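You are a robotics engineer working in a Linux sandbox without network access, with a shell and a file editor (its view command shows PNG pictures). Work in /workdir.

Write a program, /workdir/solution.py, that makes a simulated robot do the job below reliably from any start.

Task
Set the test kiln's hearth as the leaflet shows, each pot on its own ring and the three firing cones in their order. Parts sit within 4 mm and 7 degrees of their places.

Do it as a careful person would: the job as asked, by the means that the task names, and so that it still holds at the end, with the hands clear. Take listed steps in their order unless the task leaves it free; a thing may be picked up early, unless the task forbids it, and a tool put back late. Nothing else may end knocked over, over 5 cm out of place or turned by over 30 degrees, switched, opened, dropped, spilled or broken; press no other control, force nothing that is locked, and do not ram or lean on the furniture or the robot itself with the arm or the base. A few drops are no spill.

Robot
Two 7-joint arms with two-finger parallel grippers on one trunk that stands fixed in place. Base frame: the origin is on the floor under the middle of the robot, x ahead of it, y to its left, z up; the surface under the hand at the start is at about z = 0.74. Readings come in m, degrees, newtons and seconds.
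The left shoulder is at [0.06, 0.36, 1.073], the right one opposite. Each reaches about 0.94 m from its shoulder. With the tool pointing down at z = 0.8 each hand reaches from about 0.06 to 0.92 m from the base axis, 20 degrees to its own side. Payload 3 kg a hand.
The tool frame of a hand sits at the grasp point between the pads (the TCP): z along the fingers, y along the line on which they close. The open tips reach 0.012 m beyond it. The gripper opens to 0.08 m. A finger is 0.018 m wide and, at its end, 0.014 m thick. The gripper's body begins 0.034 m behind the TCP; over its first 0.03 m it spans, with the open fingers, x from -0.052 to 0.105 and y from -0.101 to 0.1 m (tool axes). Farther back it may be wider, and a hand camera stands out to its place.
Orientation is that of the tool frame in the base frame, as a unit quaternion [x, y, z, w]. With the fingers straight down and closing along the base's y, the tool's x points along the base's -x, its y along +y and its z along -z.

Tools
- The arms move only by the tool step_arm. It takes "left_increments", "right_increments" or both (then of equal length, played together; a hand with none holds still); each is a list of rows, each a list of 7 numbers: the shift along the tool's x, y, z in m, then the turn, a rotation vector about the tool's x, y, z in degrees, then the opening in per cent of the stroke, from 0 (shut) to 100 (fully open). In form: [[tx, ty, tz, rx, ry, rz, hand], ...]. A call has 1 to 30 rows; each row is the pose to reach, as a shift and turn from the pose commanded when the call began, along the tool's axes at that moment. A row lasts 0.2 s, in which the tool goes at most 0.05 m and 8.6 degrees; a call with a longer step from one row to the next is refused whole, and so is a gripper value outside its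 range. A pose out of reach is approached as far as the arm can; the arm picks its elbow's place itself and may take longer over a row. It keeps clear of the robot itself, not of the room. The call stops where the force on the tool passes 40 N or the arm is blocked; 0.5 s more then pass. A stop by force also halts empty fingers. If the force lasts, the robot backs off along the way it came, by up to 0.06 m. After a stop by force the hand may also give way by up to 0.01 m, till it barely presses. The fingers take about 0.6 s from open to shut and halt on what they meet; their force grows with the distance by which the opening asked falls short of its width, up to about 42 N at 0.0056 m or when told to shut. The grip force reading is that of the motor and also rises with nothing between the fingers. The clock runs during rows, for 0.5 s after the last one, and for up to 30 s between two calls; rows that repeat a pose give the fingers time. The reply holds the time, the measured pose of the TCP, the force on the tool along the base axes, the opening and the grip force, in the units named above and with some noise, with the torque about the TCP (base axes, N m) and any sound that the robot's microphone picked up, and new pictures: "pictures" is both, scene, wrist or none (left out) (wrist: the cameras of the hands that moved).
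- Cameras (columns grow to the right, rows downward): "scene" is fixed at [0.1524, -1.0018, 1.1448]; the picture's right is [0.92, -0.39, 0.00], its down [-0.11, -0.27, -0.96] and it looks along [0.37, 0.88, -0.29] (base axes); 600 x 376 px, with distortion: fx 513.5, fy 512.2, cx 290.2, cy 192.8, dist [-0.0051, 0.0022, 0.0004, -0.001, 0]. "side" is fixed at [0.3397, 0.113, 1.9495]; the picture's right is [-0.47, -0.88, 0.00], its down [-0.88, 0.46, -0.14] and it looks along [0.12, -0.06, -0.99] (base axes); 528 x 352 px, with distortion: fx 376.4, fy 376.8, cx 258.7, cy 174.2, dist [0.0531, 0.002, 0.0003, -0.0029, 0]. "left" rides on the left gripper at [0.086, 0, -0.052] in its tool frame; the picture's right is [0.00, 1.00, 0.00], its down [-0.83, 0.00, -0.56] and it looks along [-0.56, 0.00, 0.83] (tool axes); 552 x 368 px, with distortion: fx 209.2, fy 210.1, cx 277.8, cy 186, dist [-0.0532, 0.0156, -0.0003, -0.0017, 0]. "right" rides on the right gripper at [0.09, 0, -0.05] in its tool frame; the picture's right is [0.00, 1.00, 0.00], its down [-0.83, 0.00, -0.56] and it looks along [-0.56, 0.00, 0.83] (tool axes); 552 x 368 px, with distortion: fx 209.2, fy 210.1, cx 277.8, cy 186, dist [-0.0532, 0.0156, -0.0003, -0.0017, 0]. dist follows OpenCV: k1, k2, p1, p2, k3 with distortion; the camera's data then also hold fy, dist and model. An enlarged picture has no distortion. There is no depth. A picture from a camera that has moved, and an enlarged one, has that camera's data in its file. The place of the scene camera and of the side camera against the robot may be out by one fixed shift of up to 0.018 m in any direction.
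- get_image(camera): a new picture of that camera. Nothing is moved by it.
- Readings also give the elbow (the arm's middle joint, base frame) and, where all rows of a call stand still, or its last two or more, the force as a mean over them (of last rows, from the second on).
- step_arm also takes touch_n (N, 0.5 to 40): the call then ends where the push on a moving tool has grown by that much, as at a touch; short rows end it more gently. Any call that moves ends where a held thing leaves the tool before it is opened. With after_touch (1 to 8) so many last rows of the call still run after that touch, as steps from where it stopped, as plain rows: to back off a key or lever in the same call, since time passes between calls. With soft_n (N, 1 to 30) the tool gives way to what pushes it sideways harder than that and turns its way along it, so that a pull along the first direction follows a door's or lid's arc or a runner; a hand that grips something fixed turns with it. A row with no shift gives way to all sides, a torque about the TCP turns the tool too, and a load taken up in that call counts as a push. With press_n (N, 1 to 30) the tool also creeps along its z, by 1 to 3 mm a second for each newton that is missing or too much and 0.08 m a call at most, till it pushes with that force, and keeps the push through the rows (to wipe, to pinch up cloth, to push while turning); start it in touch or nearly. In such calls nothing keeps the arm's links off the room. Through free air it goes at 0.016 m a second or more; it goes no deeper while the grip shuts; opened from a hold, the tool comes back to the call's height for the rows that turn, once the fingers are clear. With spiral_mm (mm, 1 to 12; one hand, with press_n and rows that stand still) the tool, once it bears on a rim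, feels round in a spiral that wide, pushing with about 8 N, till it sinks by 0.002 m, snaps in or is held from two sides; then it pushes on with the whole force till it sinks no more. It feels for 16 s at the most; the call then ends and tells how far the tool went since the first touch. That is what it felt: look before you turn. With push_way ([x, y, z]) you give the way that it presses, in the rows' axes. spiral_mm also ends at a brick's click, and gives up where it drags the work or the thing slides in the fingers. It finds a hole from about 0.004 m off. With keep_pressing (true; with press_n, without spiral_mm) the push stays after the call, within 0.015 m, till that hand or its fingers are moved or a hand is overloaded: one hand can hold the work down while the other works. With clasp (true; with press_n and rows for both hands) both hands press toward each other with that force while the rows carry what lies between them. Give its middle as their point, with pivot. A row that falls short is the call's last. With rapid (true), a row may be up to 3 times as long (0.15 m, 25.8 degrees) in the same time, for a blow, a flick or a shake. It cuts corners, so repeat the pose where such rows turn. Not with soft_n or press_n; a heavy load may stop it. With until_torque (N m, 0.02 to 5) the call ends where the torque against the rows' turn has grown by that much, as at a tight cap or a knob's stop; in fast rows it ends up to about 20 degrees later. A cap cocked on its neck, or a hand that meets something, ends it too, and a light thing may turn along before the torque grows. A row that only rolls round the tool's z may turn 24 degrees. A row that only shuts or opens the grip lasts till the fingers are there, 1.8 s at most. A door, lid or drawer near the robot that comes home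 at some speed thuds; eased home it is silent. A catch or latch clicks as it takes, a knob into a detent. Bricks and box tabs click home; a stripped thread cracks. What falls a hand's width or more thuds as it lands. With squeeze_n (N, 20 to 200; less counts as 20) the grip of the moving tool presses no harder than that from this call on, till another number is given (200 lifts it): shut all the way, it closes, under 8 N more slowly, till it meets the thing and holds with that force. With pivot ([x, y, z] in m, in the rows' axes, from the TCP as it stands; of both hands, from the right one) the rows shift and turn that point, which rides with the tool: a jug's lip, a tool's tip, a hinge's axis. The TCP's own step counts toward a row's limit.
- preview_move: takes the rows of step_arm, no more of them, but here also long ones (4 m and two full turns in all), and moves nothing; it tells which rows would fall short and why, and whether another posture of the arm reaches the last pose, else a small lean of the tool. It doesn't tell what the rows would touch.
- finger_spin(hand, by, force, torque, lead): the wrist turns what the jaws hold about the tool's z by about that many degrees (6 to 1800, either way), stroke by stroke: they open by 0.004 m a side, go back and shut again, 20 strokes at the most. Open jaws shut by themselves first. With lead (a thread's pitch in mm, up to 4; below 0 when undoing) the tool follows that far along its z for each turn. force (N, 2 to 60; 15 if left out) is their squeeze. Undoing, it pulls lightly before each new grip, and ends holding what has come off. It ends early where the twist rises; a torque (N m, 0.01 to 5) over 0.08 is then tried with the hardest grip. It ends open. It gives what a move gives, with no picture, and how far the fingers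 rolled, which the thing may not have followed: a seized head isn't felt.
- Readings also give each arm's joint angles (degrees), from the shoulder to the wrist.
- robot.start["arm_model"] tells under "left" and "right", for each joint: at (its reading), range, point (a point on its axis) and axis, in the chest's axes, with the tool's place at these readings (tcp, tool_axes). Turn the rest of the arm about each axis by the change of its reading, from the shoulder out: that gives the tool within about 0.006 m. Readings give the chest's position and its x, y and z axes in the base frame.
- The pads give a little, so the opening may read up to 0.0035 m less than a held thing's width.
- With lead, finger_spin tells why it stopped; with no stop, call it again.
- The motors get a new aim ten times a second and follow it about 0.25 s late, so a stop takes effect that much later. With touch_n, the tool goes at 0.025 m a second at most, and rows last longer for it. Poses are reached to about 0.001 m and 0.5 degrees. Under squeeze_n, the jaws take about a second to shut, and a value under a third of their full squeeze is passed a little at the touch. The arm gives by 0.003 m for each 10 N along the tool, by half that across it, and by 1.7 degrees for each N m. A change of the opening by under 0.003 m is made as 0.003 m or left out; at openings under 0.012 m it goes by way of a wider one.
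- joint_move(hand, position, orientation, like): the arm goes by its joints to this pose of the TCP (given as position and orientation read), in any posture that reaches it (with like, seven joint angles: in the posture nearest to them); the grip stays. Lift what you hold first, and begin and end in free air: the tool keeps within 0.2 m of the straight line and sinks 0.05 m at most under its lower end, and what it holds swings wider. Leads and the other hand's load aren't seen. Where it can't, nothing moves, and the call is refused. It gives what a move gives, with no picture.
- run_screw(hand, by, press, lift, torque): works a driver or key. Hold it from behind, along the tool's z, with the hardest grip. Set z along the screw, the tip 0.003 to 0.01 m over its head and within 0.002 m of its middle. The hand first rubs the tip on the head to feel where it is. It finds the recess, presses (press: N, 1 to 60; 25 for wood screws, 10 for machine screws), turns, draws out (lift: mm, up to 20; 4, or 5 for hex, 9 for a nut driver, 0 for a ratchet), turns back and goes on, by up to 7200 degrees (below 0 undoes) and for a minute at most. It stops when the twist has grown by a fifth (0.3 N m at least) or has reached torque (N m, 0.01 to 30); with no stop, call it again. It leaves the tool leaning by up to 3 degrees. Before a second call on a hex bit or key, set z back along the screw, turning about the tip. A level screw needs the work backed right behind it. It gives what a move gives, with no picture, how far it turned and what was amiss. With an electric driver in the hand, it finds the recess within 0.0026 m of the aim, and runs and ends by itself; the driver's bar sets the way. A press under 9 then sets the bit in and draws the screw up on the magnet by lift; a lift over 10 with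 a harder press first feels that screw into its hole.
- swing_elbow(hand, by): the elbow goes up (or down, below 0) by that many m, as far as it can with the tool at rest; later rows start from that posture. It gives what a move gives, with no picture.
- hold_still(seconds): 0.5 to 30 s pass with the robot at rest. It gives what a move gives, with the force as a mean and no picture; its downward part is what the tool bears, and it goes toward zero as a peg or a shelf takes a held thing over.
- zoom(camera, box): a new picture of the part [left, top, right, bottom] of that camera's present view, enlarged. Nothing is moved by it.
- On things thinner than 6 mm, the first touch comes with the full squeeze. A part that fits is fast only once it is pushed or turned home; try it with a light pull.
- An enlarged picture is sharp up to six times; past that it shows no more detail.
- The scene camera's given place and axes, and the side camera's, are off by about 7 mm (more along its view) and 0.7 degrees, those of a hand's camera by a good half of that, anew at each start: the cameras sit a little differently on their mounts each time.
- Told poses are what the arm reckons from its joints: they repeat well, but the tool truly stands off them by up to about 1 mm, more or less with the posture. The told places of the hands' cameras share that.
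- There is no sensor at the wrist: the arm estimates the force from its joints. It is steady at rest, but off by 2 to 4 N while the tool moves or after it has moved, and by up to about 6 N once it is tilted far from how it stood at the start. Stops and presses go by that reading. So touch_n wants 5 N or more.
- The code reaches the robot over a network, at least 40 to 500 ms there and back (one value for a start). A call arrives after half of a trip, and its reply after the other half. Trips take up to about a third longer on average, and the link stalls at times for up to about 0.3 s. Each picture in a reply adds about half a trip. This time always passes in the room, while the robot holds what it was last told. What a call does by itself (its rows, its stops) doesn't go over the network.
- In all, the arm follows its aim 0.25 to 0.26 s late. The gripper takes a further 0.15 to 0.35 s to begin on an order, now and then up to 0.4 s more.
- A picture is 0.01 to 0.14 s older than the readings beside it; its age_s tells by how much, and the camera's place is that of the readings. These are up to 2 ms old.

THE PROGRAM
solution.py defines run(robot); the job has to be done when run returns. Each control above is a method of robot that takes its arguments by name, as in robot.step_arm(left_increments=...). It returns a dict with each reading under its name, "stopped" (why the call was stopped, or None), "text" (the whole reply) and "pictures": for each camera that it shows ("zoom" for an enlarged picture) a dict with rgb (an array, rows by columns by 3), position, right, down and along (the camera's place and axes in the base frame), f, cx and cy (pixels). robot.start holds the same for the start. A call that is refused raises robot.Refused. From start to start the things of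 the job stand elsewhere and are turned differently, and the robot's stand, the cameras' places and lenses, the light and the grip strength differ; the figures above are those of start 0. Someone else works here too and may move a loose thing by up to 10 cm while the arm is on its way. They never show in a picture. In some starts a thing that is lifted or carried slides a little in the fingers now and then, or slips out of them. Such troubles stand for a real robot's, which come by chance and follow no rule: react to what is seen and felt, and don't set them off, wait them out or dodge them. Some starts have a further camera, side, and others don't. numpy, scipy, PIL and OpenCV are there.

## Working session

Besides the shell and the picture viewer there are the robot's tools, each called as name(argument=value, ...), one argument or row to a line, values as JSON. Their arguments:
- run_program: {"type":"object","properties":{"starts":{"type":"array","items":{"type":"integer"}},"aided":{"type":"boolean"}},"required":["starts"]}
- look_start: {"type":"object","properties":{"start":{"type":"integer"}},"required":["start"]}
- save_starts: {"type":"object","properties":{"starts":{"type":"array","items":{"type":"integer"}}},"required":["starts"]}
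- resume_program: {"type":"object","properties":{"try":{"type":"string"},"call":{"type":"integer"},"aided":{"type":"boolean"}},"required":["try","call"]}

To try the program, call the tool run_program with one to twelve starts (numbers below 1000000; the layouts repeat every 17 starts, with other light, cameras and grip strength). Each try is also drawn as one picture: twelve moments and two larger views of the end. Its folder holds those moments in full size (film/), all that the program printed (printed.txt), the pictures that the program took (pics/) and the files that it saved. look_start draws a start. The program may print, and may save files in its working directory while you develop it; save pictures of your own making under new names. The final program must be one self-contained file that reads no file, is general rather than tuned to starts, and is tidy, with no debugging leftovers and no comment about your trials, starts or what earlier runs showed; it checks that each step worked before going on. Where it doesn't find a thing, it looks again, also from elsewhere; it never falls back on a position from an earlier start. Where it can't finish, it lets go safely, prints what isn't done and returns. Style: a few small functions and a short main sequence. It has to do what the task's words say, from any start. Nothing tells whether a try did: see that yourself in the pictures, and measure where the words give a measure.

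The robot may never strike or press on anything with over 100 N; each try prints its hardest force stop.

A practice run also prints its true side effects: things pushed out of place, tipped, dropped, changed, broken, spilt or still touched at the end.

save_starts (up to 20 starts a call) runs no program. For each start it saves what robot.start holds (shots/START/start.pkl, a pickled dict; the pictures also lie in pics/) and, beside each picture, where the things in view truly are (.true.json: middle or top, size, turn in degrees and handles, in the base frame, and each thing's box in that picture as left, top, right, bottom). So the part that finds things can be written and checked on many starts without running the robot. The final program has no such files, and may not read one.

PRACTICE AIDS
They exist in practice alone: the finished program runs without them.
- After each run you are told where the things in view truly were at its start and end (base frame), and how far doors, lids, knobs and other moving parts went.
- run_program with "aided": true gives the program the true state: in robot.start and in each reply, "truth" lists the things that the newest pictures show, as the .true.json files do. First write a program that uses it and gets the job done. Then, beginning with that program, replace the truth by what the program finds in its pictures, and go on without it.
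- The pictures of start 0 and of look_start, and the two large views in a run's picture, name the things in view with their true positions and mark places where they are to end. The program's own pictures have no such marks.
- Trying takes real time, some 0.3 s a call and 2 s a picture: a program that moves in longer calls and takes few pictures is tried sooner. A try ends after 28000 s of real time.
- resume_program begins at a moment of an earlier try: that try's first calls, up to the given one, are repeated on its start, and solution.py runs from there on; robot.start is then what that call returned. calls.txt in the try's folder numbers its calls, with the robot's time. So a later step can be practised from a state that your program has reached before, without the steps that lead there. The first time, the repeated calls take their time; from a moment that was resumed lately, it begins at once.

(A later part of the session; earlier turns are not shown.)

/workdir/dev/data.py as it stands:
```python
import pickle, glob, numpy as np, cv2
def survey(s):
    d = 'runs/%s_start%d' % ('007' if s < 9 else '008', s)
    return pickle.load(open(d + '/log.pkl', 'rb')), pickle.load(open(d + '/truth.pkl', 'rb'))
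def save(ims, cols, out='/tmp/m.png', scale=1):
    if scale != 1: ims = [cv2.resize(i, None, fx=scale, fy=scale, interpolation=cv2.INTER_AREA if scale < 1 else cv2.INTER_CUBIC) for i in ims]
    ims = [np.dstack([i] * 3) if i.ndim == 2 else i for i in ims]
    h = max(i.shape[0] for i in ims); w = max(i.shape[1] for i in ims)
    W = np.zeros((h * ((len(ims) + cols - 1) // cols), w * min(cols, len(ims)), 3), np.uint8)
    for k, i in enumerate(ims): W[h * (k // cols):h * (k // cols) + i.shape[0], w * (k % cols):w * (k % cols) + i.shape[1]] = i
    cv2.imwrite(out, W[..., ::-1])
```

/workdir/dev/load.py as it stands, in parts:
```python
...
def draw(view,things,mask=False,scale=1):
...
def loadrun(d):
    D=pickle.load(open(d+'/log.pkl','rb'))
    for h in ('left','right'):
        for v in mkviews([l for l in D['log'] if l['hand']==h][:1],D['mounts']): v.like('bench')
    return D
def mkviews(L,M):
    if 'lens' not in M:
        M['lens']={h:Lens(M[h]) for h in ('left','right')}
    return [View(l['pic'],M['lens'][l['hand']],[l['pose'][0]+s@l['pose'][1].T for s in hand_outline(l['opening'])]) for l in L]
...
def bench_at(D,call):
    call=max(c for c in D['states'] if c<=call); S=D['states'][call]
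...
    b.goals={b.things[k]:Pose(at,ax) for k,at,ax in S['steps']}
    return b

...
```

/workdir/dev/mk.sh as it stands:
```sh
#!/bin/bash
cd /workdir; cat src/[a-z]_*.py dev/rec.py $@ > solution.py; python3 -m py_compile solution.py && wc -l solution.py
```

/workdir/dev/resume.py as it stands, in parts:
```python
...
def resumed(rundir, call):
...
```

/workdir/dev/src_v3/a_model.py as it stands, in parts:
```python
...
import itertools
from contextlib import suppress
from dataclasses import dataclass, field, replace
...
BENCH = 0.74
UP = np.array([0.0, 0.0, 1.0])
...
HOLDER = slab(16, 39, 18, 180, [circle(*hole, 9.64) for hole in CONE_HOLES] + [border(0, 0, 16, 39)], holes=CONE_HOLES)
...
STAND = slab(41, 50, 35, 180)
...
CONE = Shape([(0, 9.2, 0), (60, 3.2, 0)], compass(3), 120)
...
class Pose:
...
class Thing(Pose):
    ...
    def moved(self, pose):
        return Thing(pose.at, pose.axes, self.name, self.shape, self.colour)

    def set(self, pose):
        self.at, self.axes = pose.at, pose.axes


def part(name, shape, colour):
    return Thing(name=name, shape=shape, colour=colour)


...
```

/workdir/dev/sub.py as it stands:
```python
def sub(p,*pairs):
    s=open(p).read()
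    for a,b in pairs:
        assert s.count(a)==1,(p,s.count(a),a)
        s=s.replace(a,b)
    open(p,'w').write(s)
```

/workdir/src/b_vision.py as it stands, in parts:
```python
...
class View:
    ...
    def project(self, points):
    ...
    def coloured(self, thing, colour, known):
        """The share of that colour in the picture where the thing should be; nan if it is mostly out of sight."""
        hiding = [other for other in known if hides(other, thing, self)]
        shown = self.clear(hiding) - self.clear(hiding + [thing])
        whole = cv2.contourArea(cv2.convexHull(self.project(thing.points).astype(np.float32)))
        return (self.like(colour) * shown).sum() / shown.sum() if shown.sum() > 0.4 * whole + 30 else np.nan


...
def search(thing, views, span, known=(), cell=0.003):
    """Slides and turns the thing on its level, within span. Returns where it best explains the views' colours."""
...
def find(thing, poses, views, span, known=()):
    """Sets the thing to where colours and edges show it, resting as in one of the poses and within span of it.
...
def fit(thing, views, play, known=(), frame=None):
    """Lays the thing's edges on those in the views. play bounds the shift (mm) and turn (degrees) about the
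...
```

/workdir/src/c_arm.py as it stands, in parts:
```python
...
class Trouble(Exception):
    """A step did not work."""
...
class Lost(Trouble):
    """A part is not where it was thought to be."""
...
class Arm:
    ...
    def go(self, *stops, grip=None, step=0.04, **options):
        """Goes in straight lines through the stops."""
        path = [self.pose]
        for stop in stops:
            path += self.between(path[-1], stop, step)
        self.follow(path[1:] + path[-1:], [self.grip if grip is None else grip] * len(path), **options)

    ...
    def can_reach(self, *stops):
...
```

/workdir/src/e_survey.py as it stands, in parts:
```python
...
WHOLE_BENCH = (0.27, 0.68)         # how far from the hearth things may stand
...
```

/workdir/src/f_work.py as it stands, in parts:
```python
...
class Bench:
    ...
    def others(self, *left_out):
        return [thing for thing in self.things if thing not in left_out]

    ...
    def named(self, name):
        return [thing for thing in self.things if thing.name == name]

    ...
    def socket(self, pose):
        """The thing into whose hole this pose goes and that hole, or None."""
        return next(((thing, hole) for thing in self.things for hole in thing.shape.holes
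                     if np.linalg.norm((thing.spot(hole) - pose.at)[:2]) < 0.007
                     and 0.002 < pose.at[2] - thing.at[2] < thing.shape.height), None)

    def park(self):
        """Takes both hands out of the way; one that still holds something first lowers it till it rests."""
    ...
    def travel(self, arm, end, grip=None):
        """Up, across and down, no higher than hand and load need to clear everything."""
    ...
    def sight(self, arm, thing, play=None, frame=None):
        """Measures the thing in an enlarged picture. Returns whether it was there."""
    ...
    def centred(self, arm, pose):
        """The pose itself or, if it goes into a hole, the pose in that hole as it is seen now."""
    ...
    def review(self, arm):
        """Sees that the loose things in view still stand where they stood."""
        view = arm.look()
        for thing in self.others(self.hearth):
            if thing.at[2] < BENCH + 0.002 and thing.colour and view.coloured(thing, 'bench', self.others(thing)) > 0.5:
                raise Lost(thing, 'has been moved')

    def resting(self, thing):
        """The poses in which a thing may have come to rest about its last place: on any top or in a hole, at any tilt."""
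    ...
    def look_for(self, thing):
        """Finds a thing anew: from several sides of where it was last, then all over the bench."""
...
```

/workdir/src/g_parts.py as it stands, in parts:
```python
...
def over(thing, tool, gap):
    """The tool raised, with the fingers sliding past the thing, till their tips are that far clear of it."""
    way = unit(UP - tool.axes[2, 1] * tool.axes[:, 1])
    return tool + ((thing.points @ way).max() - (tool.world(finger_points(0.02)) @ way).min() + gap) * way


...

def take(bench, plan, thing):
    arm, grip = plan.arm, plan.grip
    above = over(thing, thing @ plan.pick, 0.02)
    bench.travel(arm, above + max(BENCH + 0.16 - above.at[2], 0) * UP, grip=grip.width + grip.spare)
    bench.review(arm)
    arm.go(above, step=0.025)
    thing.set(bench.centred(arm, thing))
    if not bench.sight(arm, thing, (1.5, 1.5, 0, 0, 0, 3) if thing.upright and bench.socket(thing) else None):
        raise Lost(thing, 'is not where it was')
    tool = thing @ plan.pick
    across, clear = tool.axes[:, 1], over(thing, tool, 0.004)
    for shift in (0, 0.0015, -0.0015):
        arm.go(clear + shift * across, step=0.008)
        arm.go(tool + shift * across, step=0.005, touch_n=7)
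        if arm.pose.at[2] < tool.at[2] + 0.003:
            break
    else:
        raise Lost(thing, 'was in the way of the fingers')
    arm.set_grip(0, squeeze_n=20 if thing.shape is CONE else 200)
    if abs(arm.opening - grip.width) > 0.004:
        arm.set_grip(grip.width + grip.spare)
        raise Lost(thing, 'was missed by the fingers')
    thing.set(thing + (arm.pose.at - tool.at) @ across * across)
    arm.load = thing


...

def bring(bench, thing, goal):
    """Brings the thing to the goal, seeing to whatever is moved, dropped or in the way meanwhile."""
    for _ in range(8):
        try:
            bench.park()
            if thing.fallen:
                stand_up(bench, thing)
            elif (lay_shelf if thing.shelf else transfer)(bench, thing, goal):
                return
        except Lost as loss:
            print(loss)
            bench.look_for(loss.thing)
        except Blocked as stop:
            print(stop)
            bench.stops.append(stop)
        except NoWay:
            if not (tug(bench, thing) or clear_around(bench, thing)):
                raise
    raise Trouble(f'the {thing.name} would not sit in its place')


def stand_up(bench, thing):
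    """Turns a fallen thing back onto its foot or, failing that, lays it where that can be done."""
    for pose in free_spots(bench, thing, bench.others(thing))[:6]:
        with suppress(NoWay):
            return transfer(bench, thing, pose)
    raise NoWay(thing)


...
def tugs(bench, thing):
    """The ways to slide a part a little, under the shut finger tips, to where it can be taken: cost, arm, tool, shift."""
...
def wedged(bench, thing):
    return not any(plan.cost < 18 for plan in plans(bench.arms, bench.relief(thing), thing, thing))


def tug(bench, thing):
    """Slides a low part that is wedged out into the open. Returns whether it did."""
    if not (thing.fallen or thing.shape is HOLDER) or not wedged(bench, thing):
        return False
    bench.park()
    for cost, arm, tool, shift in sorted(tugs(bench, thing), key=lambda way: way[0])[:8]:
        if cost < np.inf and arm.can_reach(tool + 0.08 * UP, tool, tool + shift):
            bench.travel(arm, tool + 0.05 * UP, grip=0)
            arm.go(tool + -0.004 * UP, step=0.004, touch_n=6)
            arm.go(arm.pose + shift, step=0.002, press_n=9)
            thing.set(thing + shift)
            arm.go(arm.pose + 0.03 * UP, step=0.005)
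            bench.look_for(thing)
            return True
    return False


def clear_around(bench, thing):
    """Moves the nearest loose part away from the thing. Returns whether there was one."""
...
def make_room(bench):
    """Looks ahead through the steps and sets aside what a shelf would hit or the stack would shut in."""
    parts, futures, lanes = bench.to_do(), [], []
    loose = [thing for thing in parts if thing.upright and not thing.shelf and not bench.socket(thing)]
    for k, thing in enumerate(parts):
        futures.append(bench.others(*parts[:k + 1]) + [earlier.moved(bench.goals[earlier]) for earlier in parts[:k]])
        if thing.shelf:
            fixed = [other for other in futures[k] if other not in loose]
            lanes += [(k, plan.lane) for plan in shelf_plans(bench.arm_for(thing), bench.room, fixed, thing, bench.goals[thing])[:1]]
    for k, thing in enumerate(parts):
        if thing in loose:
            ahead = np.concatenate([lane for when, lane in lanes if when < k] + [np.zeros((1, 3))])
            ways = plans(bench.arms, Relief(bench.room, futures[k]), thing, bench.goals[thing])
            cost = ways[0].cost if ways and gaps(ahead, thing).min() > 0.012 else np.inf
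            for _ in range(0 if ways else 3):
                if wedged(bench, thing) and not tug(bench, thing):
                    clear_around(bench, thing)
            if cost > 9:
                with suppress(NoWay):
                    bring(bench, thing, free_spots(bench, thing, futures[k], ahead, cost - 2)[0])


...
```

View /tmp/m.png

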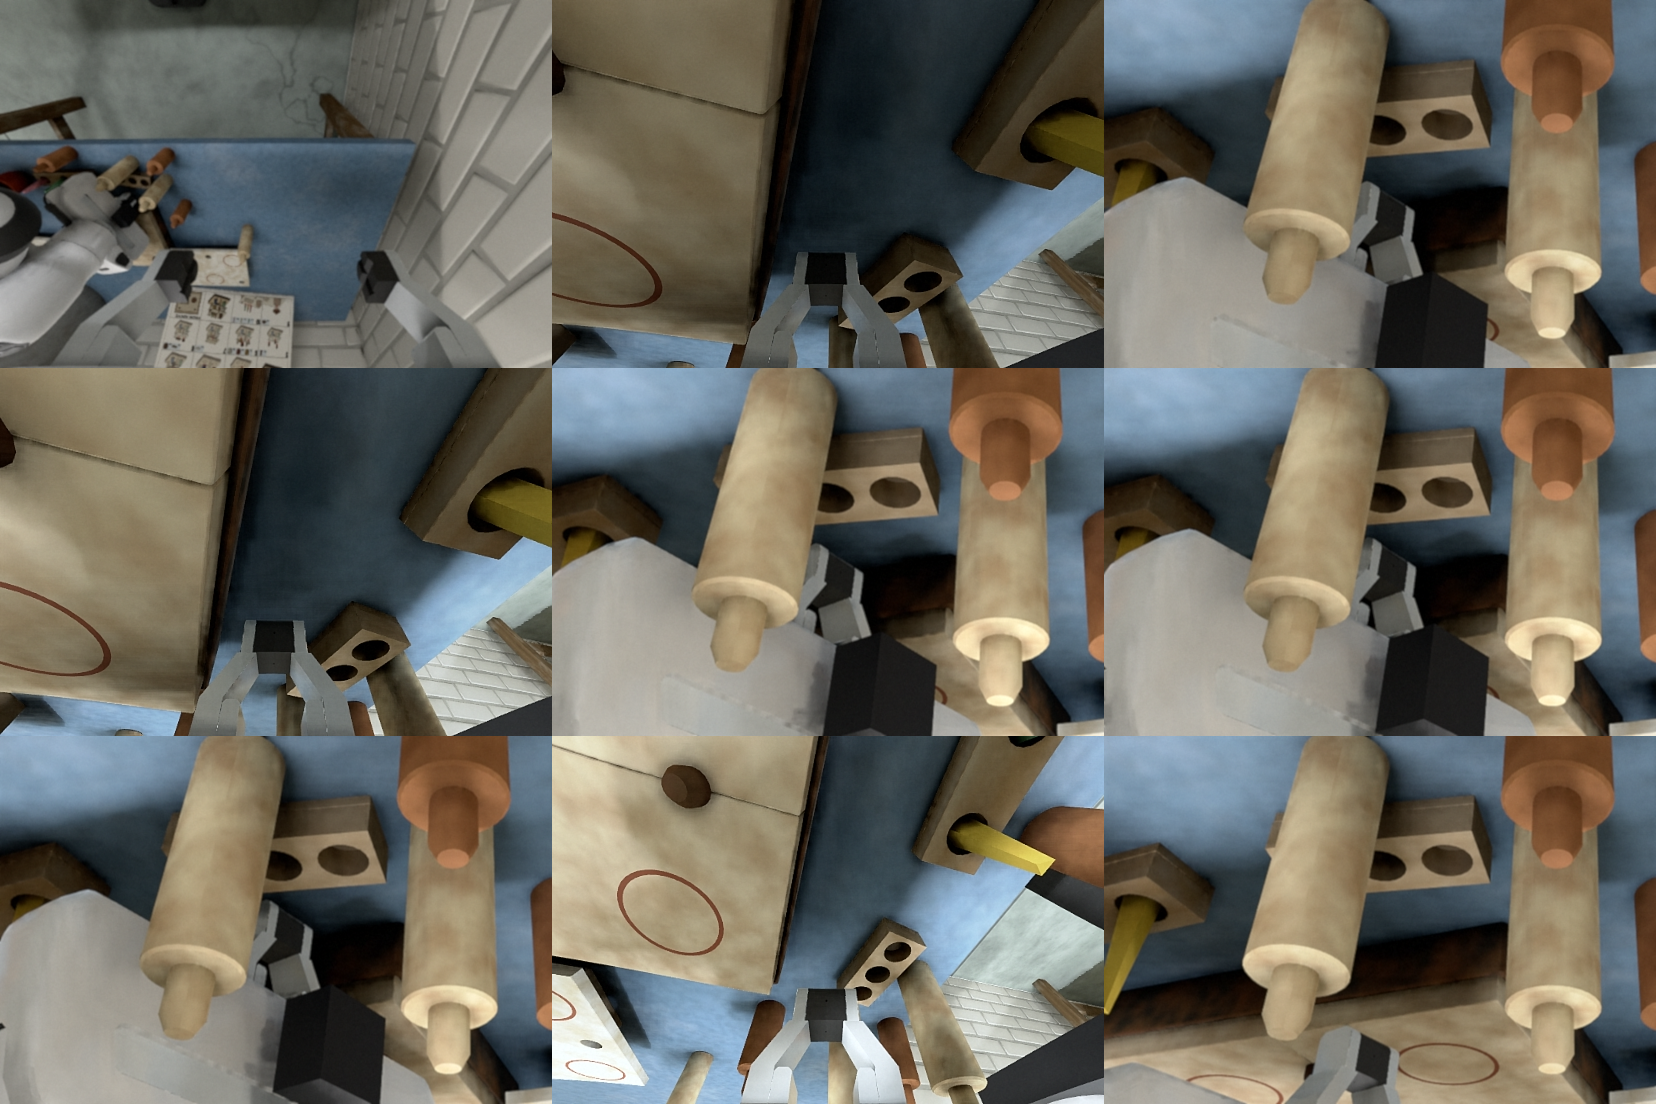

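```bash
cd /workdir; cat dev/load.py; cat dev/show.py; cat dev/t6.py; head -30 runs/024_start108/trace.txt; grep -n -i "holder" runs/024_start108/trace.txt | head -20
```

```text
import sys, glob, pickle
sys.path.insert(0, '/workdir/dev')
from data import *
for _f in sorted(glob.glob('/workdir/src/[a-y]_*.py')):
    exec(compile(open(_f).read(), _f, 'exec'), globals())
np.set_printoptions(suppress=True, precision=4, linewidth=170)
def box_(x0,x1,y0,y1,z0,z1): return np.array(list(itertools.product((x0,x1),(y0,y1),(z0,z1))))*MM
def hand_solids(w):
    h=w/2/MM; out=[]
    for s in (1,-1):
        out.append(np.r_[box_(-12,12,s*(h-3),s*(h+16),-8,15),box_(-14,14,s*h,s*(h+29),-36,-30)])
    out.append(box_(-36,36,-104,104,-40,-31))
    return out
def views_of(L,mounts,tag=None,w=0.08):
    return [View(l['pic'],mounts[l['hand']],[l['pose'][0]+s@l['pose'][1].T for s in hand_solids(l.get('opening',w))]) for l in L if tag is None or l['tag']==tag]
def draw(view,things,mask=False,scale=1):
    im=view.picture['rgb'].copy()
    if mask: im=(im*(0.6+0.4*view.clear()[...,None])).astype(np.uint8)
    if scale!=1: im=cv2.resize(im,None,fx=scale,fy=scale,interpolation=cv2.INTER_CUBIC)
    for t in things:
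        p,n,_=features(t,view)
        for u in (view.project(t.world(p))+0.5)*scale-0.5:
            if abs(u).max()<5000: cv2.circle(im,(int(u[0]*16),int(u[1]*16)),10,(0,255,255),-1,cv2.LINE_AA,4)
    return im[::-1,::-1]
class FakeArm:
    def __init__(s, side): s.side=side; s.mount=np.zeros(9)
def latest(s, lo=13):
    return sorted(d for d in glob.glob('/workdir/runs/*_start%d'%s) if int(d.split('/')[-1][:3])>=lo)[-1]
def loadrun(d):
    D=pickle.load(open(d+'/log.pkl','rb'))
    for h in ('left','right'):
        for v in mkviews([l for l in D['log'] if l['hand']==h][:1],D['mounts']): v.like('bench')
    return D
def mkviews(L,M):
    if 'lens' not in M:
        M['lens']={h:Lens(M[h]) for h in ('left','right')}
    return [View(l['pic'],M['lens'][l['hand']],[l['pose'][0]+s@l['pose'][1].T for s in hand_outline(l['opening'])]) for l in L]
def from_truth(T):
    out=[]
    for o in T:
        n=o['name']
        sh,col=(TALL_PROP,'tan') if 'tall' in n else (SHORT_PROP,'brown') if 'short' in n else (BOTTLE,n.split()[0]) if 'bottle' in n else (CUP,n.split()[0]) if 'cup' in n else (MIDDLE_SHELF,'white') if 'three' in n else (TOP_SHELF,'white') if 'top' in n else (LID,'brown') if 'lid' in n else (JAR,'brown')
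        out.append(Thing(np.array([*o['centre'][:2],o['foot_top_z'][0]]),turn('z',o['yaw']+(90 if 'shelf' in n else 0)),n,sh,col))
    return out
KINDS={'hearth':(HEARTH,'brick'),'three-ring shelf':(MIDDLE_SHELF,'white'),'top shelf':(TOP_SHELF,'white'),'short prop':(SHORT_PROP,'brown'),'tall prop':(TALL_PROP,'tan'),'jar':(JAR,'brown'),'lid':(LID,'brown'),'rack':(RACK,'tan'),'holder':(HOLDER,'brick')}
def world_of(s):
    out=[]
    for n,at,ax in pickle.load(open('/workdir/dev/worlds/world%d.pkl'%s,'rb')):
        sh,c=KINDS.get(n) or ({'cup':CUP,'bottle':BOTTLE}[n.split()[1]],n.split()[0])
        out.append(Thing(at,ax,n,sh,c))
    return out
def kind(n):
    if n=='cone holder': return HOLDER,'brick'
    if n=='stand': return STAND,''
    return KINDS.get(n) or ({'cup':CUP,'bottle':BOTTLE,'cone':CONE}[n.split()[1]],n.split()[0])
def mk(n,at,ax): return Thing(np.array(at),np.array(ax),n,*kind(n))
def showcalls(D,calls,out='/tmp/m.png',cols=3,which='after',scale=1,over=True):
    ims=[]
    for l in D['log']:
        if l['call'] in calls:
            v=mkviews([l],D['mounts'])[0]
            im=np.ascontiguousarray(draw(v,[mk(f['name'],*f[which]) for f in l.get('fits',[])] if over else [],mask=over,scale=scale))
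            cv2.putText(im,str(l['call']),(4,16),0,0.55,(255,255,0),1); ims.append(im)
    h=max(i.shape[0] for i in ims); w=max(i.shape[1] for i in ims)
    W=np.zeros((h*((len(ims)+cols-1)//cols),w*min(cols,len(ims)),3),np.uint8)
    for k,i in enumerate(ims): W[h*(k//cols):h*(k//cols)+i.shape[0],w*(k%cols):w*(k%cols)+i.shape[1]]=i
    cv2.imwrite(out,W[...,::-1])
class FakeRobot:
    class Refused(Exception): pass
    def __init__(s): s.start=pickle.load(open('/workdir/shots/0/start.pkl','rb'))
def bench_at(D,call):
    call=max(c for c in D['states'] if c<=call); S=D['states'][call]
    b=Bench(FakeRobot()); b.things=[mk(*t) for t in S['things']]; b.hearth=b.things[0]; b.corner,room=corner_of(S,D['room']); b.front=b.corner[0]
    b.room=np.where(room,BENCH+0.34,BENCH).astype(np.float32)
    b.goals={b.things[k]:Pose(at,ax) for k,at,ax in S['steps']}
    return b

def corner_of(S, room):
    if 'corner' in S: return S['corner'], room
    room = room.copy(); i = int((S['front'] + 0.1 - CORNER[0]) / CELL); j = np.argmax(~room[i]); room[:, :j + 14] = room[:, [j + 14]]
    return np.array([S['front'], CORNER[1] + j * CELL]), room
from load import *
a=sys.argv[1:]; kw={}
while a[0].startswith('-'):
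    k=a.pop(0)
    if k=='-c': kw['cols']=int(a.pop(0))
    if k=='-s': kw['scale']=float(a.pop(0))
    if k=='-b': kw['which']='before'
    if k=='-n': kw['over']=False
showcalls(loadrun('runs/'+a[0]),set(map(int,a[1:])),**kw)
from load import *
import time
S=pickle.load(open('dev/surveys.pkl','rb')); W={}
LIST=[('three-ring shelf',MIDDLE_SHELF,'white',0.035),('top shelf',TOP_SHELF,'white',0.035)]+[(c+' cup',CUP,c,0) for c in ('yellow','red','white')]+[(c+' bottle',BOTTLE,c,0) for c in ('green','blue','black')]+[('short prop',SHORT_PROP,'brown',0)]*3+[('jar',JAR,'brown',0)]+[('tall prop',TALL_PROP,'tan',0)]*3+[('lid',LID,'brown',0),('rack',RACK,'tan',0),('holder',HOLDER,'brick',0)]
for s in map(int,sys.argv[1:]):
    D=S[s]; V=mkviews(D['log'],D['mounts']); T=from_truth(D['truth']); t0=time.time()
    line='%d '%s
    H=Thing(*D['hearth'],'hearth',HEARTH,'brick'); known=[H]
    for n,sh,c,z in LIST:
        t=part(n,sh,c); sc=find(t,[Pose(H.at+(0,0,z))],V,(0.27,0.68),known)
        line+='%s %.2f'%(n[:3],sc)
        if not sc: line+='[MISSING] '; continue
        known.append(t)
        m=[o for o in T if o.shape is sh and o.colour==c]
        if m:
            o=min(m,key=lambda o:np.linalg.norm(o.at-t.at)); e=np.linalg.norm(o.at-t.at)*1000; dy=wrap(o.yaw-t.yaw,sh.period) if sh.period else 0
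            if e>2 or abs(dy)>4: line+='[!! %.1f,%d]'%(e,dy)
        line+=' '
    print(line,round(time.time()-t0),flush=True)
if len(sys.argv)==2: save([draw(v,known,scale=1.5) for v in V[2:6]],2)
46 free_spots red cup
46   !! NoWay no way was found to take the red cup to its place
46 free_spots cone holder
46   !! NoWay no way was found to take the cone holder to its place
46 free_spots lid
46   -> free_spots [ 0.645 -0.359  0.74 ] tilt 0
46 bring lid [ 0.81  -0.398  0.74 ] -> [-139.6, -360.0, -0.0]
47 take right cost 2.5 tips 14 pick [  0.  -0. -45.] place -60.0
51   fit lid  share 0.14 moved [-4.9, -3.4, 0.0] tilt 0.0 dyaw 0.0 z 0.7400 ('err', [23.7, 45.6, 0.0], 0, '')
51   !! Lost the lid is not where it was
51 look_for lid
62   -> look_for lid middle [ 0.782 -0.445  0.753] tilt 0 err [0.9, 1.6, 0.0] tilt 0
65 take right cost 2.4 tips 14 pick [  0.  -0. -15.] place -60.0
69   fit lid  share 1.00 moved [-0.9, 0.3, 0.0] tilt 0.0 dyaw 0.0 z 0.7400 ('err', [0.0, 1.9, 0.0], 0, '')
72   shut 0.0132 32.1 [-0.2, 1.3, 1.3]
75   fit lid held share 1.00 moved [-0.1, 1.2, -1.1] tilt 0.8 dyaw 0.0 z 0.7565 ('err', [-0.2, 1.1, -0.5], 0, '')
76   settle 1 [-0.6, -0.7, 0.1]
77    STOP stopped in row 12 (right hand): the force on the tool changed by as much as was asked; the [0.6453, -0.3608, 0.7675] [-1.9, 1.1, -0.1] 0.0132
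80   fit lid  share 1.00 moved [0.3, -0.6, 0.0] tilt 0.0 dyaw 0.0 z 0.7400 ('err', [-0.3, 0.4, 0.0], 0, '')
80 bring tall prop [0.569 0.103 0.74 ] -> [60.1, -77.9, 40.0]
83 take right cost 2.5 tips 66 pick [ 17. -17.  45.] place 45.0
87   fit tall prop  share 0.92 moved [0.2, 0.1, 0.0] tilt 0.0 dyaw 0.0 z 0.7400 ('err', [0.2, 1.2, 0.4], 0, '')
90   shut 0.0297 31.9 [-1.2, 0.6, 0.8]
93   fit tall prop held share 0.99 moved [-0.7, 0.4, 0.0] tilt 0.6 dyaw 0.0 z 0.8058 ('err', [1.0, 1.4, 0.2], 0, '')
94   settle 1 [0.2, 0.4, 0.4]
98   fit tall prop  share 0.98 moved [0.5, 0.8, 0.0] tilt 0.0 dyaw 0.0 z 0.7800 ('err', [0.6, 1.0, 0.4], 0, '')
98 bring tall prop [0.614 0.166 0.74 ] -> [59.9, 78.1, 40.0]
101 take left cost 2.4 tips 66 pick [-21. -12. -60.] place -45.0
105   fit tall prop  share 0.98 moved [-0.1, -0.9, 0.0] tilt 0.0 dyaw 0.0 z 0.7400 ('err', [-0.5, 0.1, 0.4], 0, '')
108   shut 0.0294 32.2 [-0.1, -1.7, 0.3]
3:46 free_spots cone holder
4:46   !! NoWay no way was found to take the cone holder to its place
71:199 free_spots cone holder
72:199   !! NoWay no way was found to take the cone holder to its place
129:350 free_spots cone holder
130:350   !! NoWay no way was found to take the cone holder to its place
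138:381 bring cone holder [0.656 0.07  0.74 ] -> [0.1, -40.0, 204.0]
139:384 clear_around cone holder
140:384   !! NoWay no way was found to take the cone holder to its place
```

```bash
cd /workdir; cat > dev/t14.py <<'EOF'
from load import *
run=sys.argv[1]; D=loadrun('runs/'+run)
c0=min(D['states']); b=bench_at(D,c0)
L=[l for l in D['log'] if 'dist' in l['pic'] and l['call']<=c0]
V=mkviews(L,D['mounts']); print(len(V),[l['call'] for l in L])
h,=b.named('cone holder'); known=[t for t in b.things if t is not h and t.shape not in (STAND,CONE)]
t=part('cone holder',HOLDER,'brick')
for sc,g in search(t.moved(Pose(b.hearth.at)),V,WHOLE_BENCH,known):
    a=g.at.copy(); y=g.yaw; sh=fit(g,V,None,known); print('%.2f'%sc,a,round(y),'->',g.at,round(g.yaw),'share %.2f'%sh,[round(v.coloured(g,'bench',known),2) for v in V])
ims=[]
for v in V:
    im=draw(v,[h],scale=3)[::-1,::-1]; u=(v.project(h.middle)*3).astype(int)
    if 0<u[0]<im.shape[1] and 0<u[1]<im.shape[0]:
        im=np.pad(im,((200,200),(200,200),(0,0))); ims.append(im[u[1]:u[1]+400,u[0]:u[0]+400][::-1,::-1])
save(ims,4)
EOF
cd dev; cd ..; OMP_NUM_THREADS=1 python3 dev/t14.py 024_start108
```

```text
8 [4, 6, 8, 10, 26, 28, 30, 32]
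0.32 [0.656 0.073 0.74 ] -12 -> [0.6559 0.0702 0.74  ] -11 share 0.95 [np.float32(0.08), np.float32(0.11), np.float32(0.1), np.float32(0.07), np.float32(0.14), np.float32(0.12), np.float32(0.14), np.float32(0.14)]
0.32 [0.68  0.064 0.74 ] -6 -> [0.6802 0.0663 0.74  ] -9 share 0.40 [np.float32(0.0), np.float32(0.11), np.float32(0.03), np.float32(0.08), np.float32(0.21), np.float32(0.18), np.float32(0.05), np.float32(0.1)]
0.25 [0.677 0.043 0.74 ] 78 -> [0.6766 0.0419 0.74  ] 81 share 0.36 [np.float32(0.04), np.float32(0.12), np.float32(0.07), np.float32(0.12), np.float32(0.12), np.float32(0.2), np.float32(0.1), np.float32(0.12)]
0.23 [0.662 0.094 0.74 ] -18 -> [0.6605 0.0952 0.74  ] -11 share 0.61 [np.float32(0.2), np.float32(0.32), np.float32(0.33), np.float32(0.31), np.float32(0.33), np.float32(0.26), np.float32(0.33), np.float32(0.32)]
0.22 [0.65  0.049 0.74 ] -18 -> [0.6514 0.0454 0.74  ] -11 share 0.60 [np.float32(0.35), np.float32(0.32), np.float32(0.38), np.float32(0.35), np.float32(0.27), np.float32(0.32), np.float32(0.35), np.float32(0.36)]
```

View /tmp/m.png

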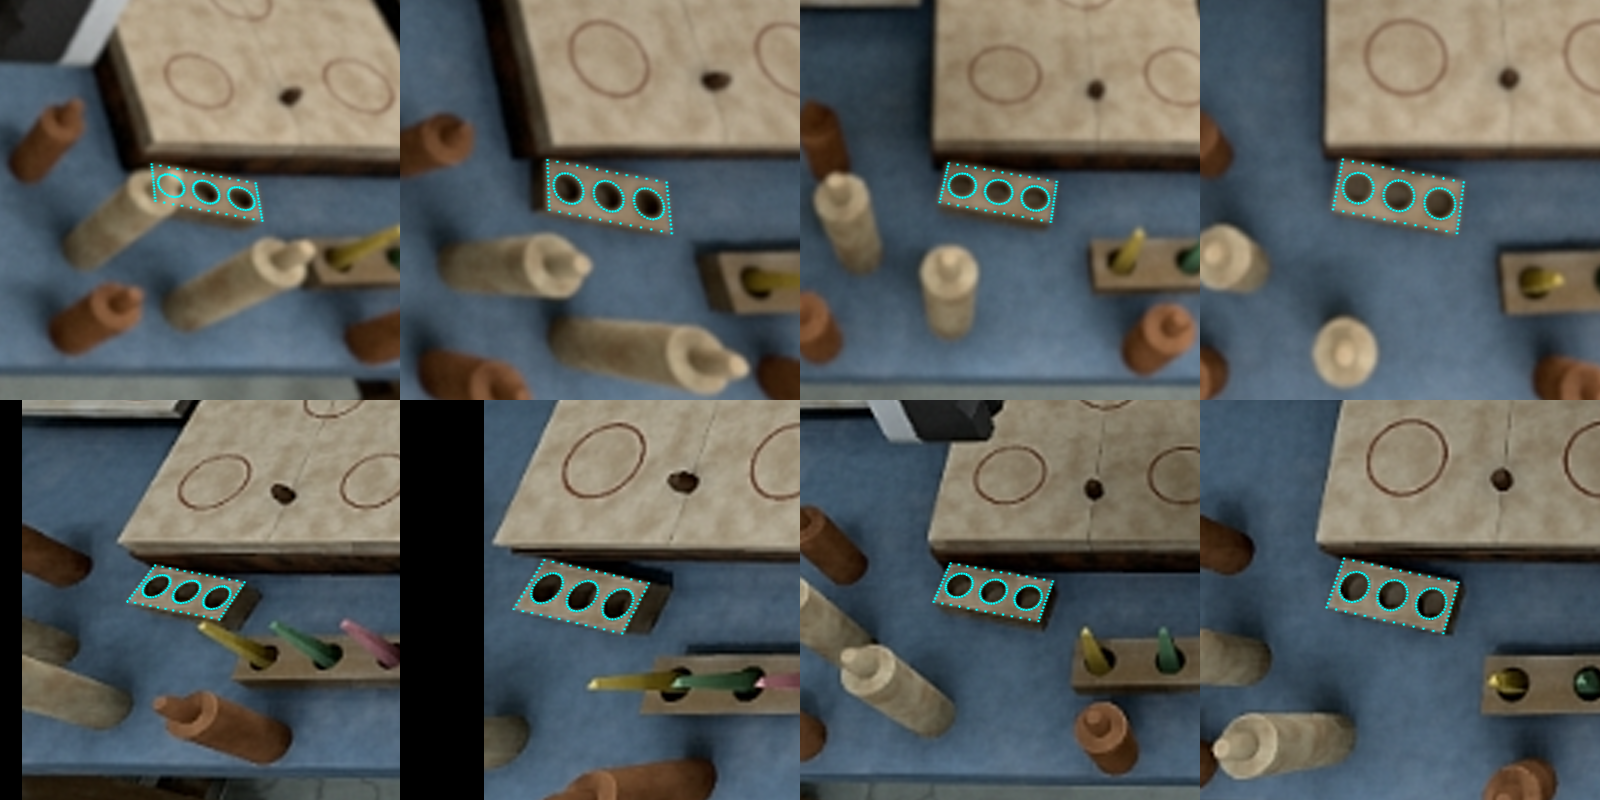

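```bash
cd /workdir; cat dev/sub.py; python3 - <<'EOF'
import sys; sys.path.insert(0,'dev')
from sub import sub
sub('src/a_model.py', ("from contextlib import suppress", "from contextlib import contextmanager, suppress"))
sub('src/g_parts.py',
('''def bring(bench, thing, goal):
    """Brings the thing to the goal, seeing to whatever is moved, dropped or in the way meanwhile."""
    for _ in range(8):
        try:
            bench.park()
            if thing.fallen:
                stand_up(bench, thing)
            elif (lay_shelf if thing.shelf else transfer)(bench, thing, goal):
                return
        except Lost as loss:
            print(loss)
            bench.look_for(loss.thing)
        except Blocked as stop:
            print(stop)
            bench.stops.append(stop)
        except NoWay:
            if not (tug(bench, thing) or clear_around(bench, thing)):
                raise
    raise Trouble(f'the {thing.name} would not sit in its place')
''','''@contextmanager
def recovering(bench):
    """Finds again what a step has lost, and notes where an arm has met something."""
    try:
        bench.park()
        yield
    except Lost as loss:
        print(loss)
        bench.look_for(loss.thing)
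    except Blocked as stop:
        print(stop)
        bench.stops.append(stop)


def bring(bench, thing, goal):
    """Brings the thing to the goal, seeing to whatever is moved, dropped or in the way meanwhile."""
    for _ in range(10):
        with recovering(bench):
            try:
                if thing.fallen:
                    stand_up(bench, thing)
                elif (lay_shelf if thing.shelf else transfer)(bench, thing, goal):
                    return
            except NoWay:
                if not (tug(bench, thing) or clear_around(bench, thing)):
                    raise
    raise Trouble(f'the {thing.name} would not sit in its place')
'''),
('''    bench.park()
    for cost, arm, tool, shift in sorted(tugs(bench, thing), key=lambda way: way[0])[:8]:
        if cost < np.inf and arm.can_reach(tool + 0.08 * UP, tool, tool + shift):
            bench.travel(arm, tool + 0.05 * UP, grip=0)
            arm.go(tool + -0.004 * UP, step=0.004, touch_n=6)
            arm.go(arm.pose + shift, step=0.002, press_n=9)
''','''    for cost, arm, tool, shift in sorted(tugs(bench, thing), key=lambda way: way[0])[:8]:
        if cost < np.inf and arm.can_reach(tool + 0.08 * UP, tool, tool + shift):
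            approach(bench, arm, thing, tool + 0.05 * UP, 0)
            arm.go(tool + -0.004 * UP, step=0.004, touch_n=6)
            with suppress(OutOfReach):
                arm.go(arm.pose + shift, step=0.002, press_n=9)
'''),
('''def take(bench, plan, thing):
    arm, grip = plan.arm, plan.grip
    above = over(thing, thing @ plan.pick, 0.02)
    bench.travel(arm, above + max(BENCH + 0.16 - above.at[2], 0) * UP, grip=grip.width + grip.spare)
    bench.review(arm)
    arm.go(above, step=0.025)
    thing.set(bench.centred(arm, thing))
    if not bench.sight(arm, thing, (1.5, 1.5, 0, 0, 0, 3) if thing.upright and bench.socket(thing) else None):
        raise Lost(thing, 'is not where it was')
    tool''','''def approach(bench, arm, thing, above, opening):
    """Brings the hand to a pose above the thing, checking the things around, and measures it from there."""
    bench.travel(arm, above + max(BENCH + 0.16 - above.at[2], 0) * UP, grip=opening)
    bench.review(arm)
    arm.go(above, step=0.025)
    thing.set(bench.centred(arm, thing))
    if not bench.sight(arm, thing, (1.5, 1.5, 0, 0, 0, 3) if thing.upright and bench.socket(thing) else None):
        raise Lost(thing, 'is not where it was')


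def take(bench, plan, thing):
    arm, grip = plan.arm, plan.grip
    approach(bench, arm, thing, over(thing, thing @ plan.pick, 0.02), grip.width + grip.spare)
    tool'''),
('''                if wedged(bench, thing) and not tug(bench, thing):
                    clear_around(bench, thing)
''','''                with recovering(bench):
                    if wedged(bench, thing) and not tug(bench, thing):
                        clear_around(bench, thing)
'''))
EOF
cat > /tmp/x.py <<'EOF'
resumed('024_start108', 46)
def set_level(bench, parts):
    make_room(bench); raise Trouble('end of the test')
EOF
sh dev/mk.sh dev/resume.py /tmp/x.py
```

```text
def sub(p,*pairs):
    s=open(p).read()
    for a,b in pairs:
        assert s.count(a)==1,(p,s.count(a),a)
        s=s.replace(a,b)
    open(p,'w').write(s)
1665 solution.py
```

```bash
cd /workdir; cat > /tmp/x.py <<'EOF'
resumed('024_start108', 46)
def set_level(bench, parts):
    thing, = bench.named('cone holder')
    globals()['wedged'] = lambda b, t: True
    for _ in range(3):
        with recovering(bench):
            print('before', thing.at, thing.yaw); tug(bench, thing); print('after', thing.at, thing.yaw)
    raise Trouble('end of the test')
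EOF
sh dev/mk.sh dev/resume.py /tmp/x.py
```

```text
1670 solution.py
```

resume_program(
  try="024_start108",
  call=46,
  aided=true,
)

```text
start 108: the program ran to its end; ended at 134 s after 21 calls; force stops 0; side effects: none; picture: runs/028_start108/film.png
truly, at the start (base frame, m): tall kiln prop middle [0.614, 0.165, 0.793], turned -26.0 degrees; tall kiln prop middle [0.569, 0.102, 0.793], turned 98.0 degrees; tall kiln prop middle [0.767, 0.336, 0.793], turned -85.0 degrees; green bud bottle middle [0.893, -0.408, 0.778], turned -15.0 degrees; black bud bottle middle [0.823, -0.521, 0.778], turned -131.0 degrees; blue bud bottle middle [0.714, -0.28, 0.778], turned 125.0 degrees; three-ring kiln shelf middle [0.895, 0.228, 0.779], turned -90.0 degrees; short kiln prop middle [0.552, 0.188, 0.779], turned 45.0 degrees; short kiln prop middle [0.685, 0.192, 0.779], turned -8.0 degrees; short kiln prop middle [0.546, -0.024, 0.779], turned 55.0 degrees; white sake cup middle [0.72, -0.402, 0.763], turned -97.0 degrees; red sake cup middle [0.609, -0.175, 0.763], turned -95.0 degrees; yellow sake cup middle [0.596, -0.277, 0.763], turned -64.0 degrees; top kiln shelf middle [0.856, -0.251, 0.779], turned -95.0 degrees; brown salt jar middle [0.719, -0.492, 0.759], turned -156.0 degrees; salt jar lid middle [0.809, -0.399, 0.753], turned -171.0 degrees
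truly, at the end (base frame, m): tall kiln prop middle [0.614, 0.165, 0.793], turned -26.0 degrees; tall kiln prop middle [0.569, 0.102, 0.793], turned 98.0 degrees; tall kiln prop middle [0.767, 0.336, 0.793], turned -85.0 degrees; green bud bottle middle [0.893, -0.408, 0.778], turned -15.0 degrees; black bud bottle middle [0.823, -0.521, 0.778], turned -131.0 degrees; blue bud bottle middle [0.714, -0.28, 0.778], turned 125.0 degrees; three-ring kiln shelf middle [0.895, 0.228, 0.779], turned -90.0 degrees; short kiln prop middle [0.552, 0.188, 0.779], turned 45.0 degrees; short kiln prop middle [0.685, 0.192, 0.779], turned -8.0 degrees; short kiln prop middle [0.546, -0.024, 0.779], turned 55.0 degrees; white sake cup middle [0.72, -0.402, 0.763], turned -97.0 degrees; red sake cup middle [0.609, -0.175, 0.763], turned -95.0 degrees; yellow sake cup middle [0.596, -0.277, 0.763], turned -64.0 degrees; top kiln shelf middle [0.856, -0.251, 0.779], turned -95.0 degrees; brown salt jar middle [0.719, -0.492, 0.759], turned -156.0 degrees; salt jar lid middle [0.809, -0.399, 0.753], turned -171.0 degrees
before [0.65582766 0.07012349 0.74001265] -10.711497152589628
the cone holder is not where it was
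before [0.60773504 0.09877546 0.758     ] -10.43417550326241
after [0.60773504 0.09877546 0.758     ] -10.43417550326241
before [0.60773504 0.09877546 0.758     ] -10.43417550326241
after [0.60773504 0.09877546 0.758     ] -10.43417550326241
Stopped because end of the test. Not set: tall prop, tall prop, tall prop, black bottle, green bottle, blue bottle, three-ring shelf, short prop, short prop, short prop, red cup, white cup, yellow cup, top shelf, cone holder, jar, lid, pink cone, yellow cone, green cone
```

```bash
cd /workdir; cat runs/028_start108/trace.txt; cat > dev/t15.py <<'EOF'
from load import *
# usage: run, state run, name, calls of the views
run,srun,name=sys.argv[1:4]; calls=list(map(int,sys.argv[4:]))
D=loadrun('runs/'+run); DS=loadrun('runs/'+srun)
b=bench_at(DS,calls[0] if srun==run else min(DS['states']))
V=mkviews([l for l in D['log'] if l['call'] in calls],D['mounts'])
thing=b.named(name)[0]; poses=b.resting(thing); known=b.others(thing)
guesses = sorted((guess for pose in poses for guess in search(thing.moved(pose), V, (0.13,0.13), known)), key=lambda g: -g[0])
for score,guess in guesses[:6+len(poses)]:
    square = np.isclose(guess.axes[2, 2], round(guess.axes[2, 2])); a=guess.middle
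    share = fit(guess, V, None if square else (5, 5, 4, 10, 10, 10), known)
    print('%.2f %.2f sum %.2f'%(score,share,0.7*score+0.1*square+share),a,guess.middle,'tilt %.0f'%np.degrees(np.arccos(np.clip(guess.axes[2,2],-1,1))))
print(find(thing,poses,V,(0.13,0.13),known), thing.at, thing.axes[2,2])
save([draw(v,[thing],scale=1.5) for v in V],2)
EOF
python3 -c "
import pickle; D=pickle.load(open('runs/028_start108/log.pkl','rb')); print([l['call'] for l in D['log']])"
```

```text
2 tug cone holder [0.656 0.07  0.749]
7   fit cone holder  share 0.05 moved [1.5, 1.1, 0.0] tilt 0.0 dyaw -2.4 z 0.7400 
7   !! Lost the cone holder is not where it was
7 look_for cone holder
18   -> look_for cone holder middle [0.608 0.099 0.749] tilt 180
21 tug cone holder [0.608 0.099 0.749]
21   -> tug False
21 tug cone holder [0.608 0.099 0.749]
21   -> tug False
21 end elbow y 0.35 hearth [0.78500074 0.00104955 0.74001265] cpu 10 real 29
[5, 7, 11, 13, 16, 18]
```

```bash
cd /workdir; OMP_NUM_THREADS=1 python3 dev/t15.py 028_start108 024_start108 "cone holder" 11 13 16 18
```

```text
0.48 0.87 sum 1.30 [0.6078 0.1001 0.749 ] [0.6077 0.0988 0.749 ] tilt 180
0.45 0.51 sum 0.93 [0.6978 0.0791 0.789 ] [0.6995 0.0778 0.789 ] tilt 180
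0.43 0.48 sum 0.88 [0.7188 0.1001 0.789 ] [0.7225 0.1011 0.789 ] tilt 180
0.42 0.34 sum 0.74 [0.617 0.096 0.756] [0.6235 0.0967 0.756 ] tilt 90
0.42 0.50 sum 0.89 [0.6166 0.0983 0.756 ] [0.6137 0.0986 0.756 ] tilt 90
0.41 0.50 sum 0.79 [0.617  0.0959 0.758 ] [0.6131 0.0978 0.7504] tilt 42
0.41 0.80 sum 1.08 [0.6073 0.0995 0.7535] [0.6062 0.0991 0.7502] tilt 12
0.41 0.81 sum 1.10 [0.6079 0.0977 0.7535] [0.6067 0.099  0.7528] tilt 164
0.40 0.74 sum 1.02 [0.6188 0.0953 0.758 ] [0.6116 0.0985 0.7471] tilt 105
0.40 0.55 sum 0.93 [0.7209 0.1061 0.796 ] [0.7224 0.1076 0.796 ] tilt 90
0.40 0.24 sum 0.62 [0.7198 0.1062 0.796 ] [0.7204 0.1139 0.796 ] tilt 90
0.40 0.41 sum 0.79 [ 0.6948 -0.0589  0.789 ] [ 0.6996 -0.0637  0.789 ] tilt 180
0.39 0.54 sum 0.82 [0.6158 0.0953 0.758 ] [0.6152 0.0983 0.767 ] tilt 88
0.39 0.37 sum 0.74 [0.6918 0.0761 0.796 ] [0.6925 0.0781 0.796 ] tilt 90
0.39 0.46 sum 0.84 [0.6918 0.0761 0.796 ] [0.6922 0.0771 0.796 ] tilt 90
0.39 0.60 sum 0.87 [0.6974 0.0791 0.7935] [0.7019 0.0771 0.7774] tilt 150
0.39 0.66 sum 0.93 [0.617  0.0929 0.758 ] [0.6137 0.0974 0.7464] tilt 109
0.39 0.35 sum 0.62 [0.6978 0.0791 0.7935] [0.7011 0.0773 0.7799] tilt 29
0.38 0.40 sum 0.77 [0.6948 0.0611 0.789 ] [0.6994 0.0591 0.789 ] tilt 180
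0.38 0.41 sum 0.78 [0.6948 0.0401 0.789 ] [0.6993 0.0394 0.789 ] tilt 180
0.37 0.55 sum 0.81 [0.7159 0.1004 0.7935] [0.7238 0.0989 0.7817] tilt 141
0.37 0.35 sum 0.61 [0.7183 0.0999 0.7935] [0.7229 0.0989 0.7827] tilt 27
0.37 0.44 sum 0.70 [0.6948 0.0761 0.798 ] [0.6924 0.0771 0.7907] tilt 91
0.37 0.32 sum 0.58 [0.7176 0.1024 0.7967] [0.7197 0.1031 0.7896] tilt 69
0.37 0.32 sum 0.58 [0.6948 0.0761 0.7967] [0.6985 0.0772 0.7884] tilt 62
0.36 0.59 sum 0.84 [0.6934 0.0761 0.7967] [0.7003 0.0773 0.7843] tilt 126
0.36 0.58 sum 0.84 [0.6944 0.0761 0.7982] [0.6991 0.0774 0.7866] tilt 118
0.36 0.49 sum 0.84 [0.7449 0.1061 0.796 ] [0.7533 0.1078 0.796 ] tilt 90
0.36 0.45 sum 0.70 [ 0.6974 -0.0589  0.7935] [ 0.7014 -0.0664  0.7818] tilt 160
0.36 0.35 sum 0.61 [0.6939 0.0761 0.798 ] [0.6969 0.0773 0.7917] tilt 69
0.36 0.27 sum 0.52 [ 0.6978 -0.0589  0.7935] [ 0.6997 -0.0643  0.7862] tilt 21
0.36 0.60 sum 0.85 [0.6939 0.0761 0.798 ] [0.6973 0.0775 0.7891] tilt 108
0.36 0.45 sum 0.71 [0.6918 0.0761 0.7982] [0.6949 0.077  0.7888] tilt 81
0.36 0.46 sum 0.81 [0.7308 0.0281 0.953 ] [0.7298 0.0316 0.953 ] tilt 180
0.36 0.56 sum 0.81 [0.7193 0.1066 0.798 ] [0.7229 0.1036 0.7894] tilt 108
0.36 0.53 sum 0.78 [0.7187 0.1039 0.7967] [0.7233 0.1004 0.7852] tilt 126
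0.36 0.46 sum 0.71 [0.7205 0.1056 0.798 ] [0.7225 0.1028 0.793 ] tilt 111
0.35 0.58 sum 0.83 [0.7205 0.1056 0.798 ] [0.7235 0.1075 0.786 ] tilt 91
0.35 0.37 sum 0.62 [0.6948 0.0791 0.798 ] [0.6929 0.0772 0.7905] tilt 120
1.2997841169759554 [0.6077 0.0988 0.758 ] -0.9999999999999998
```

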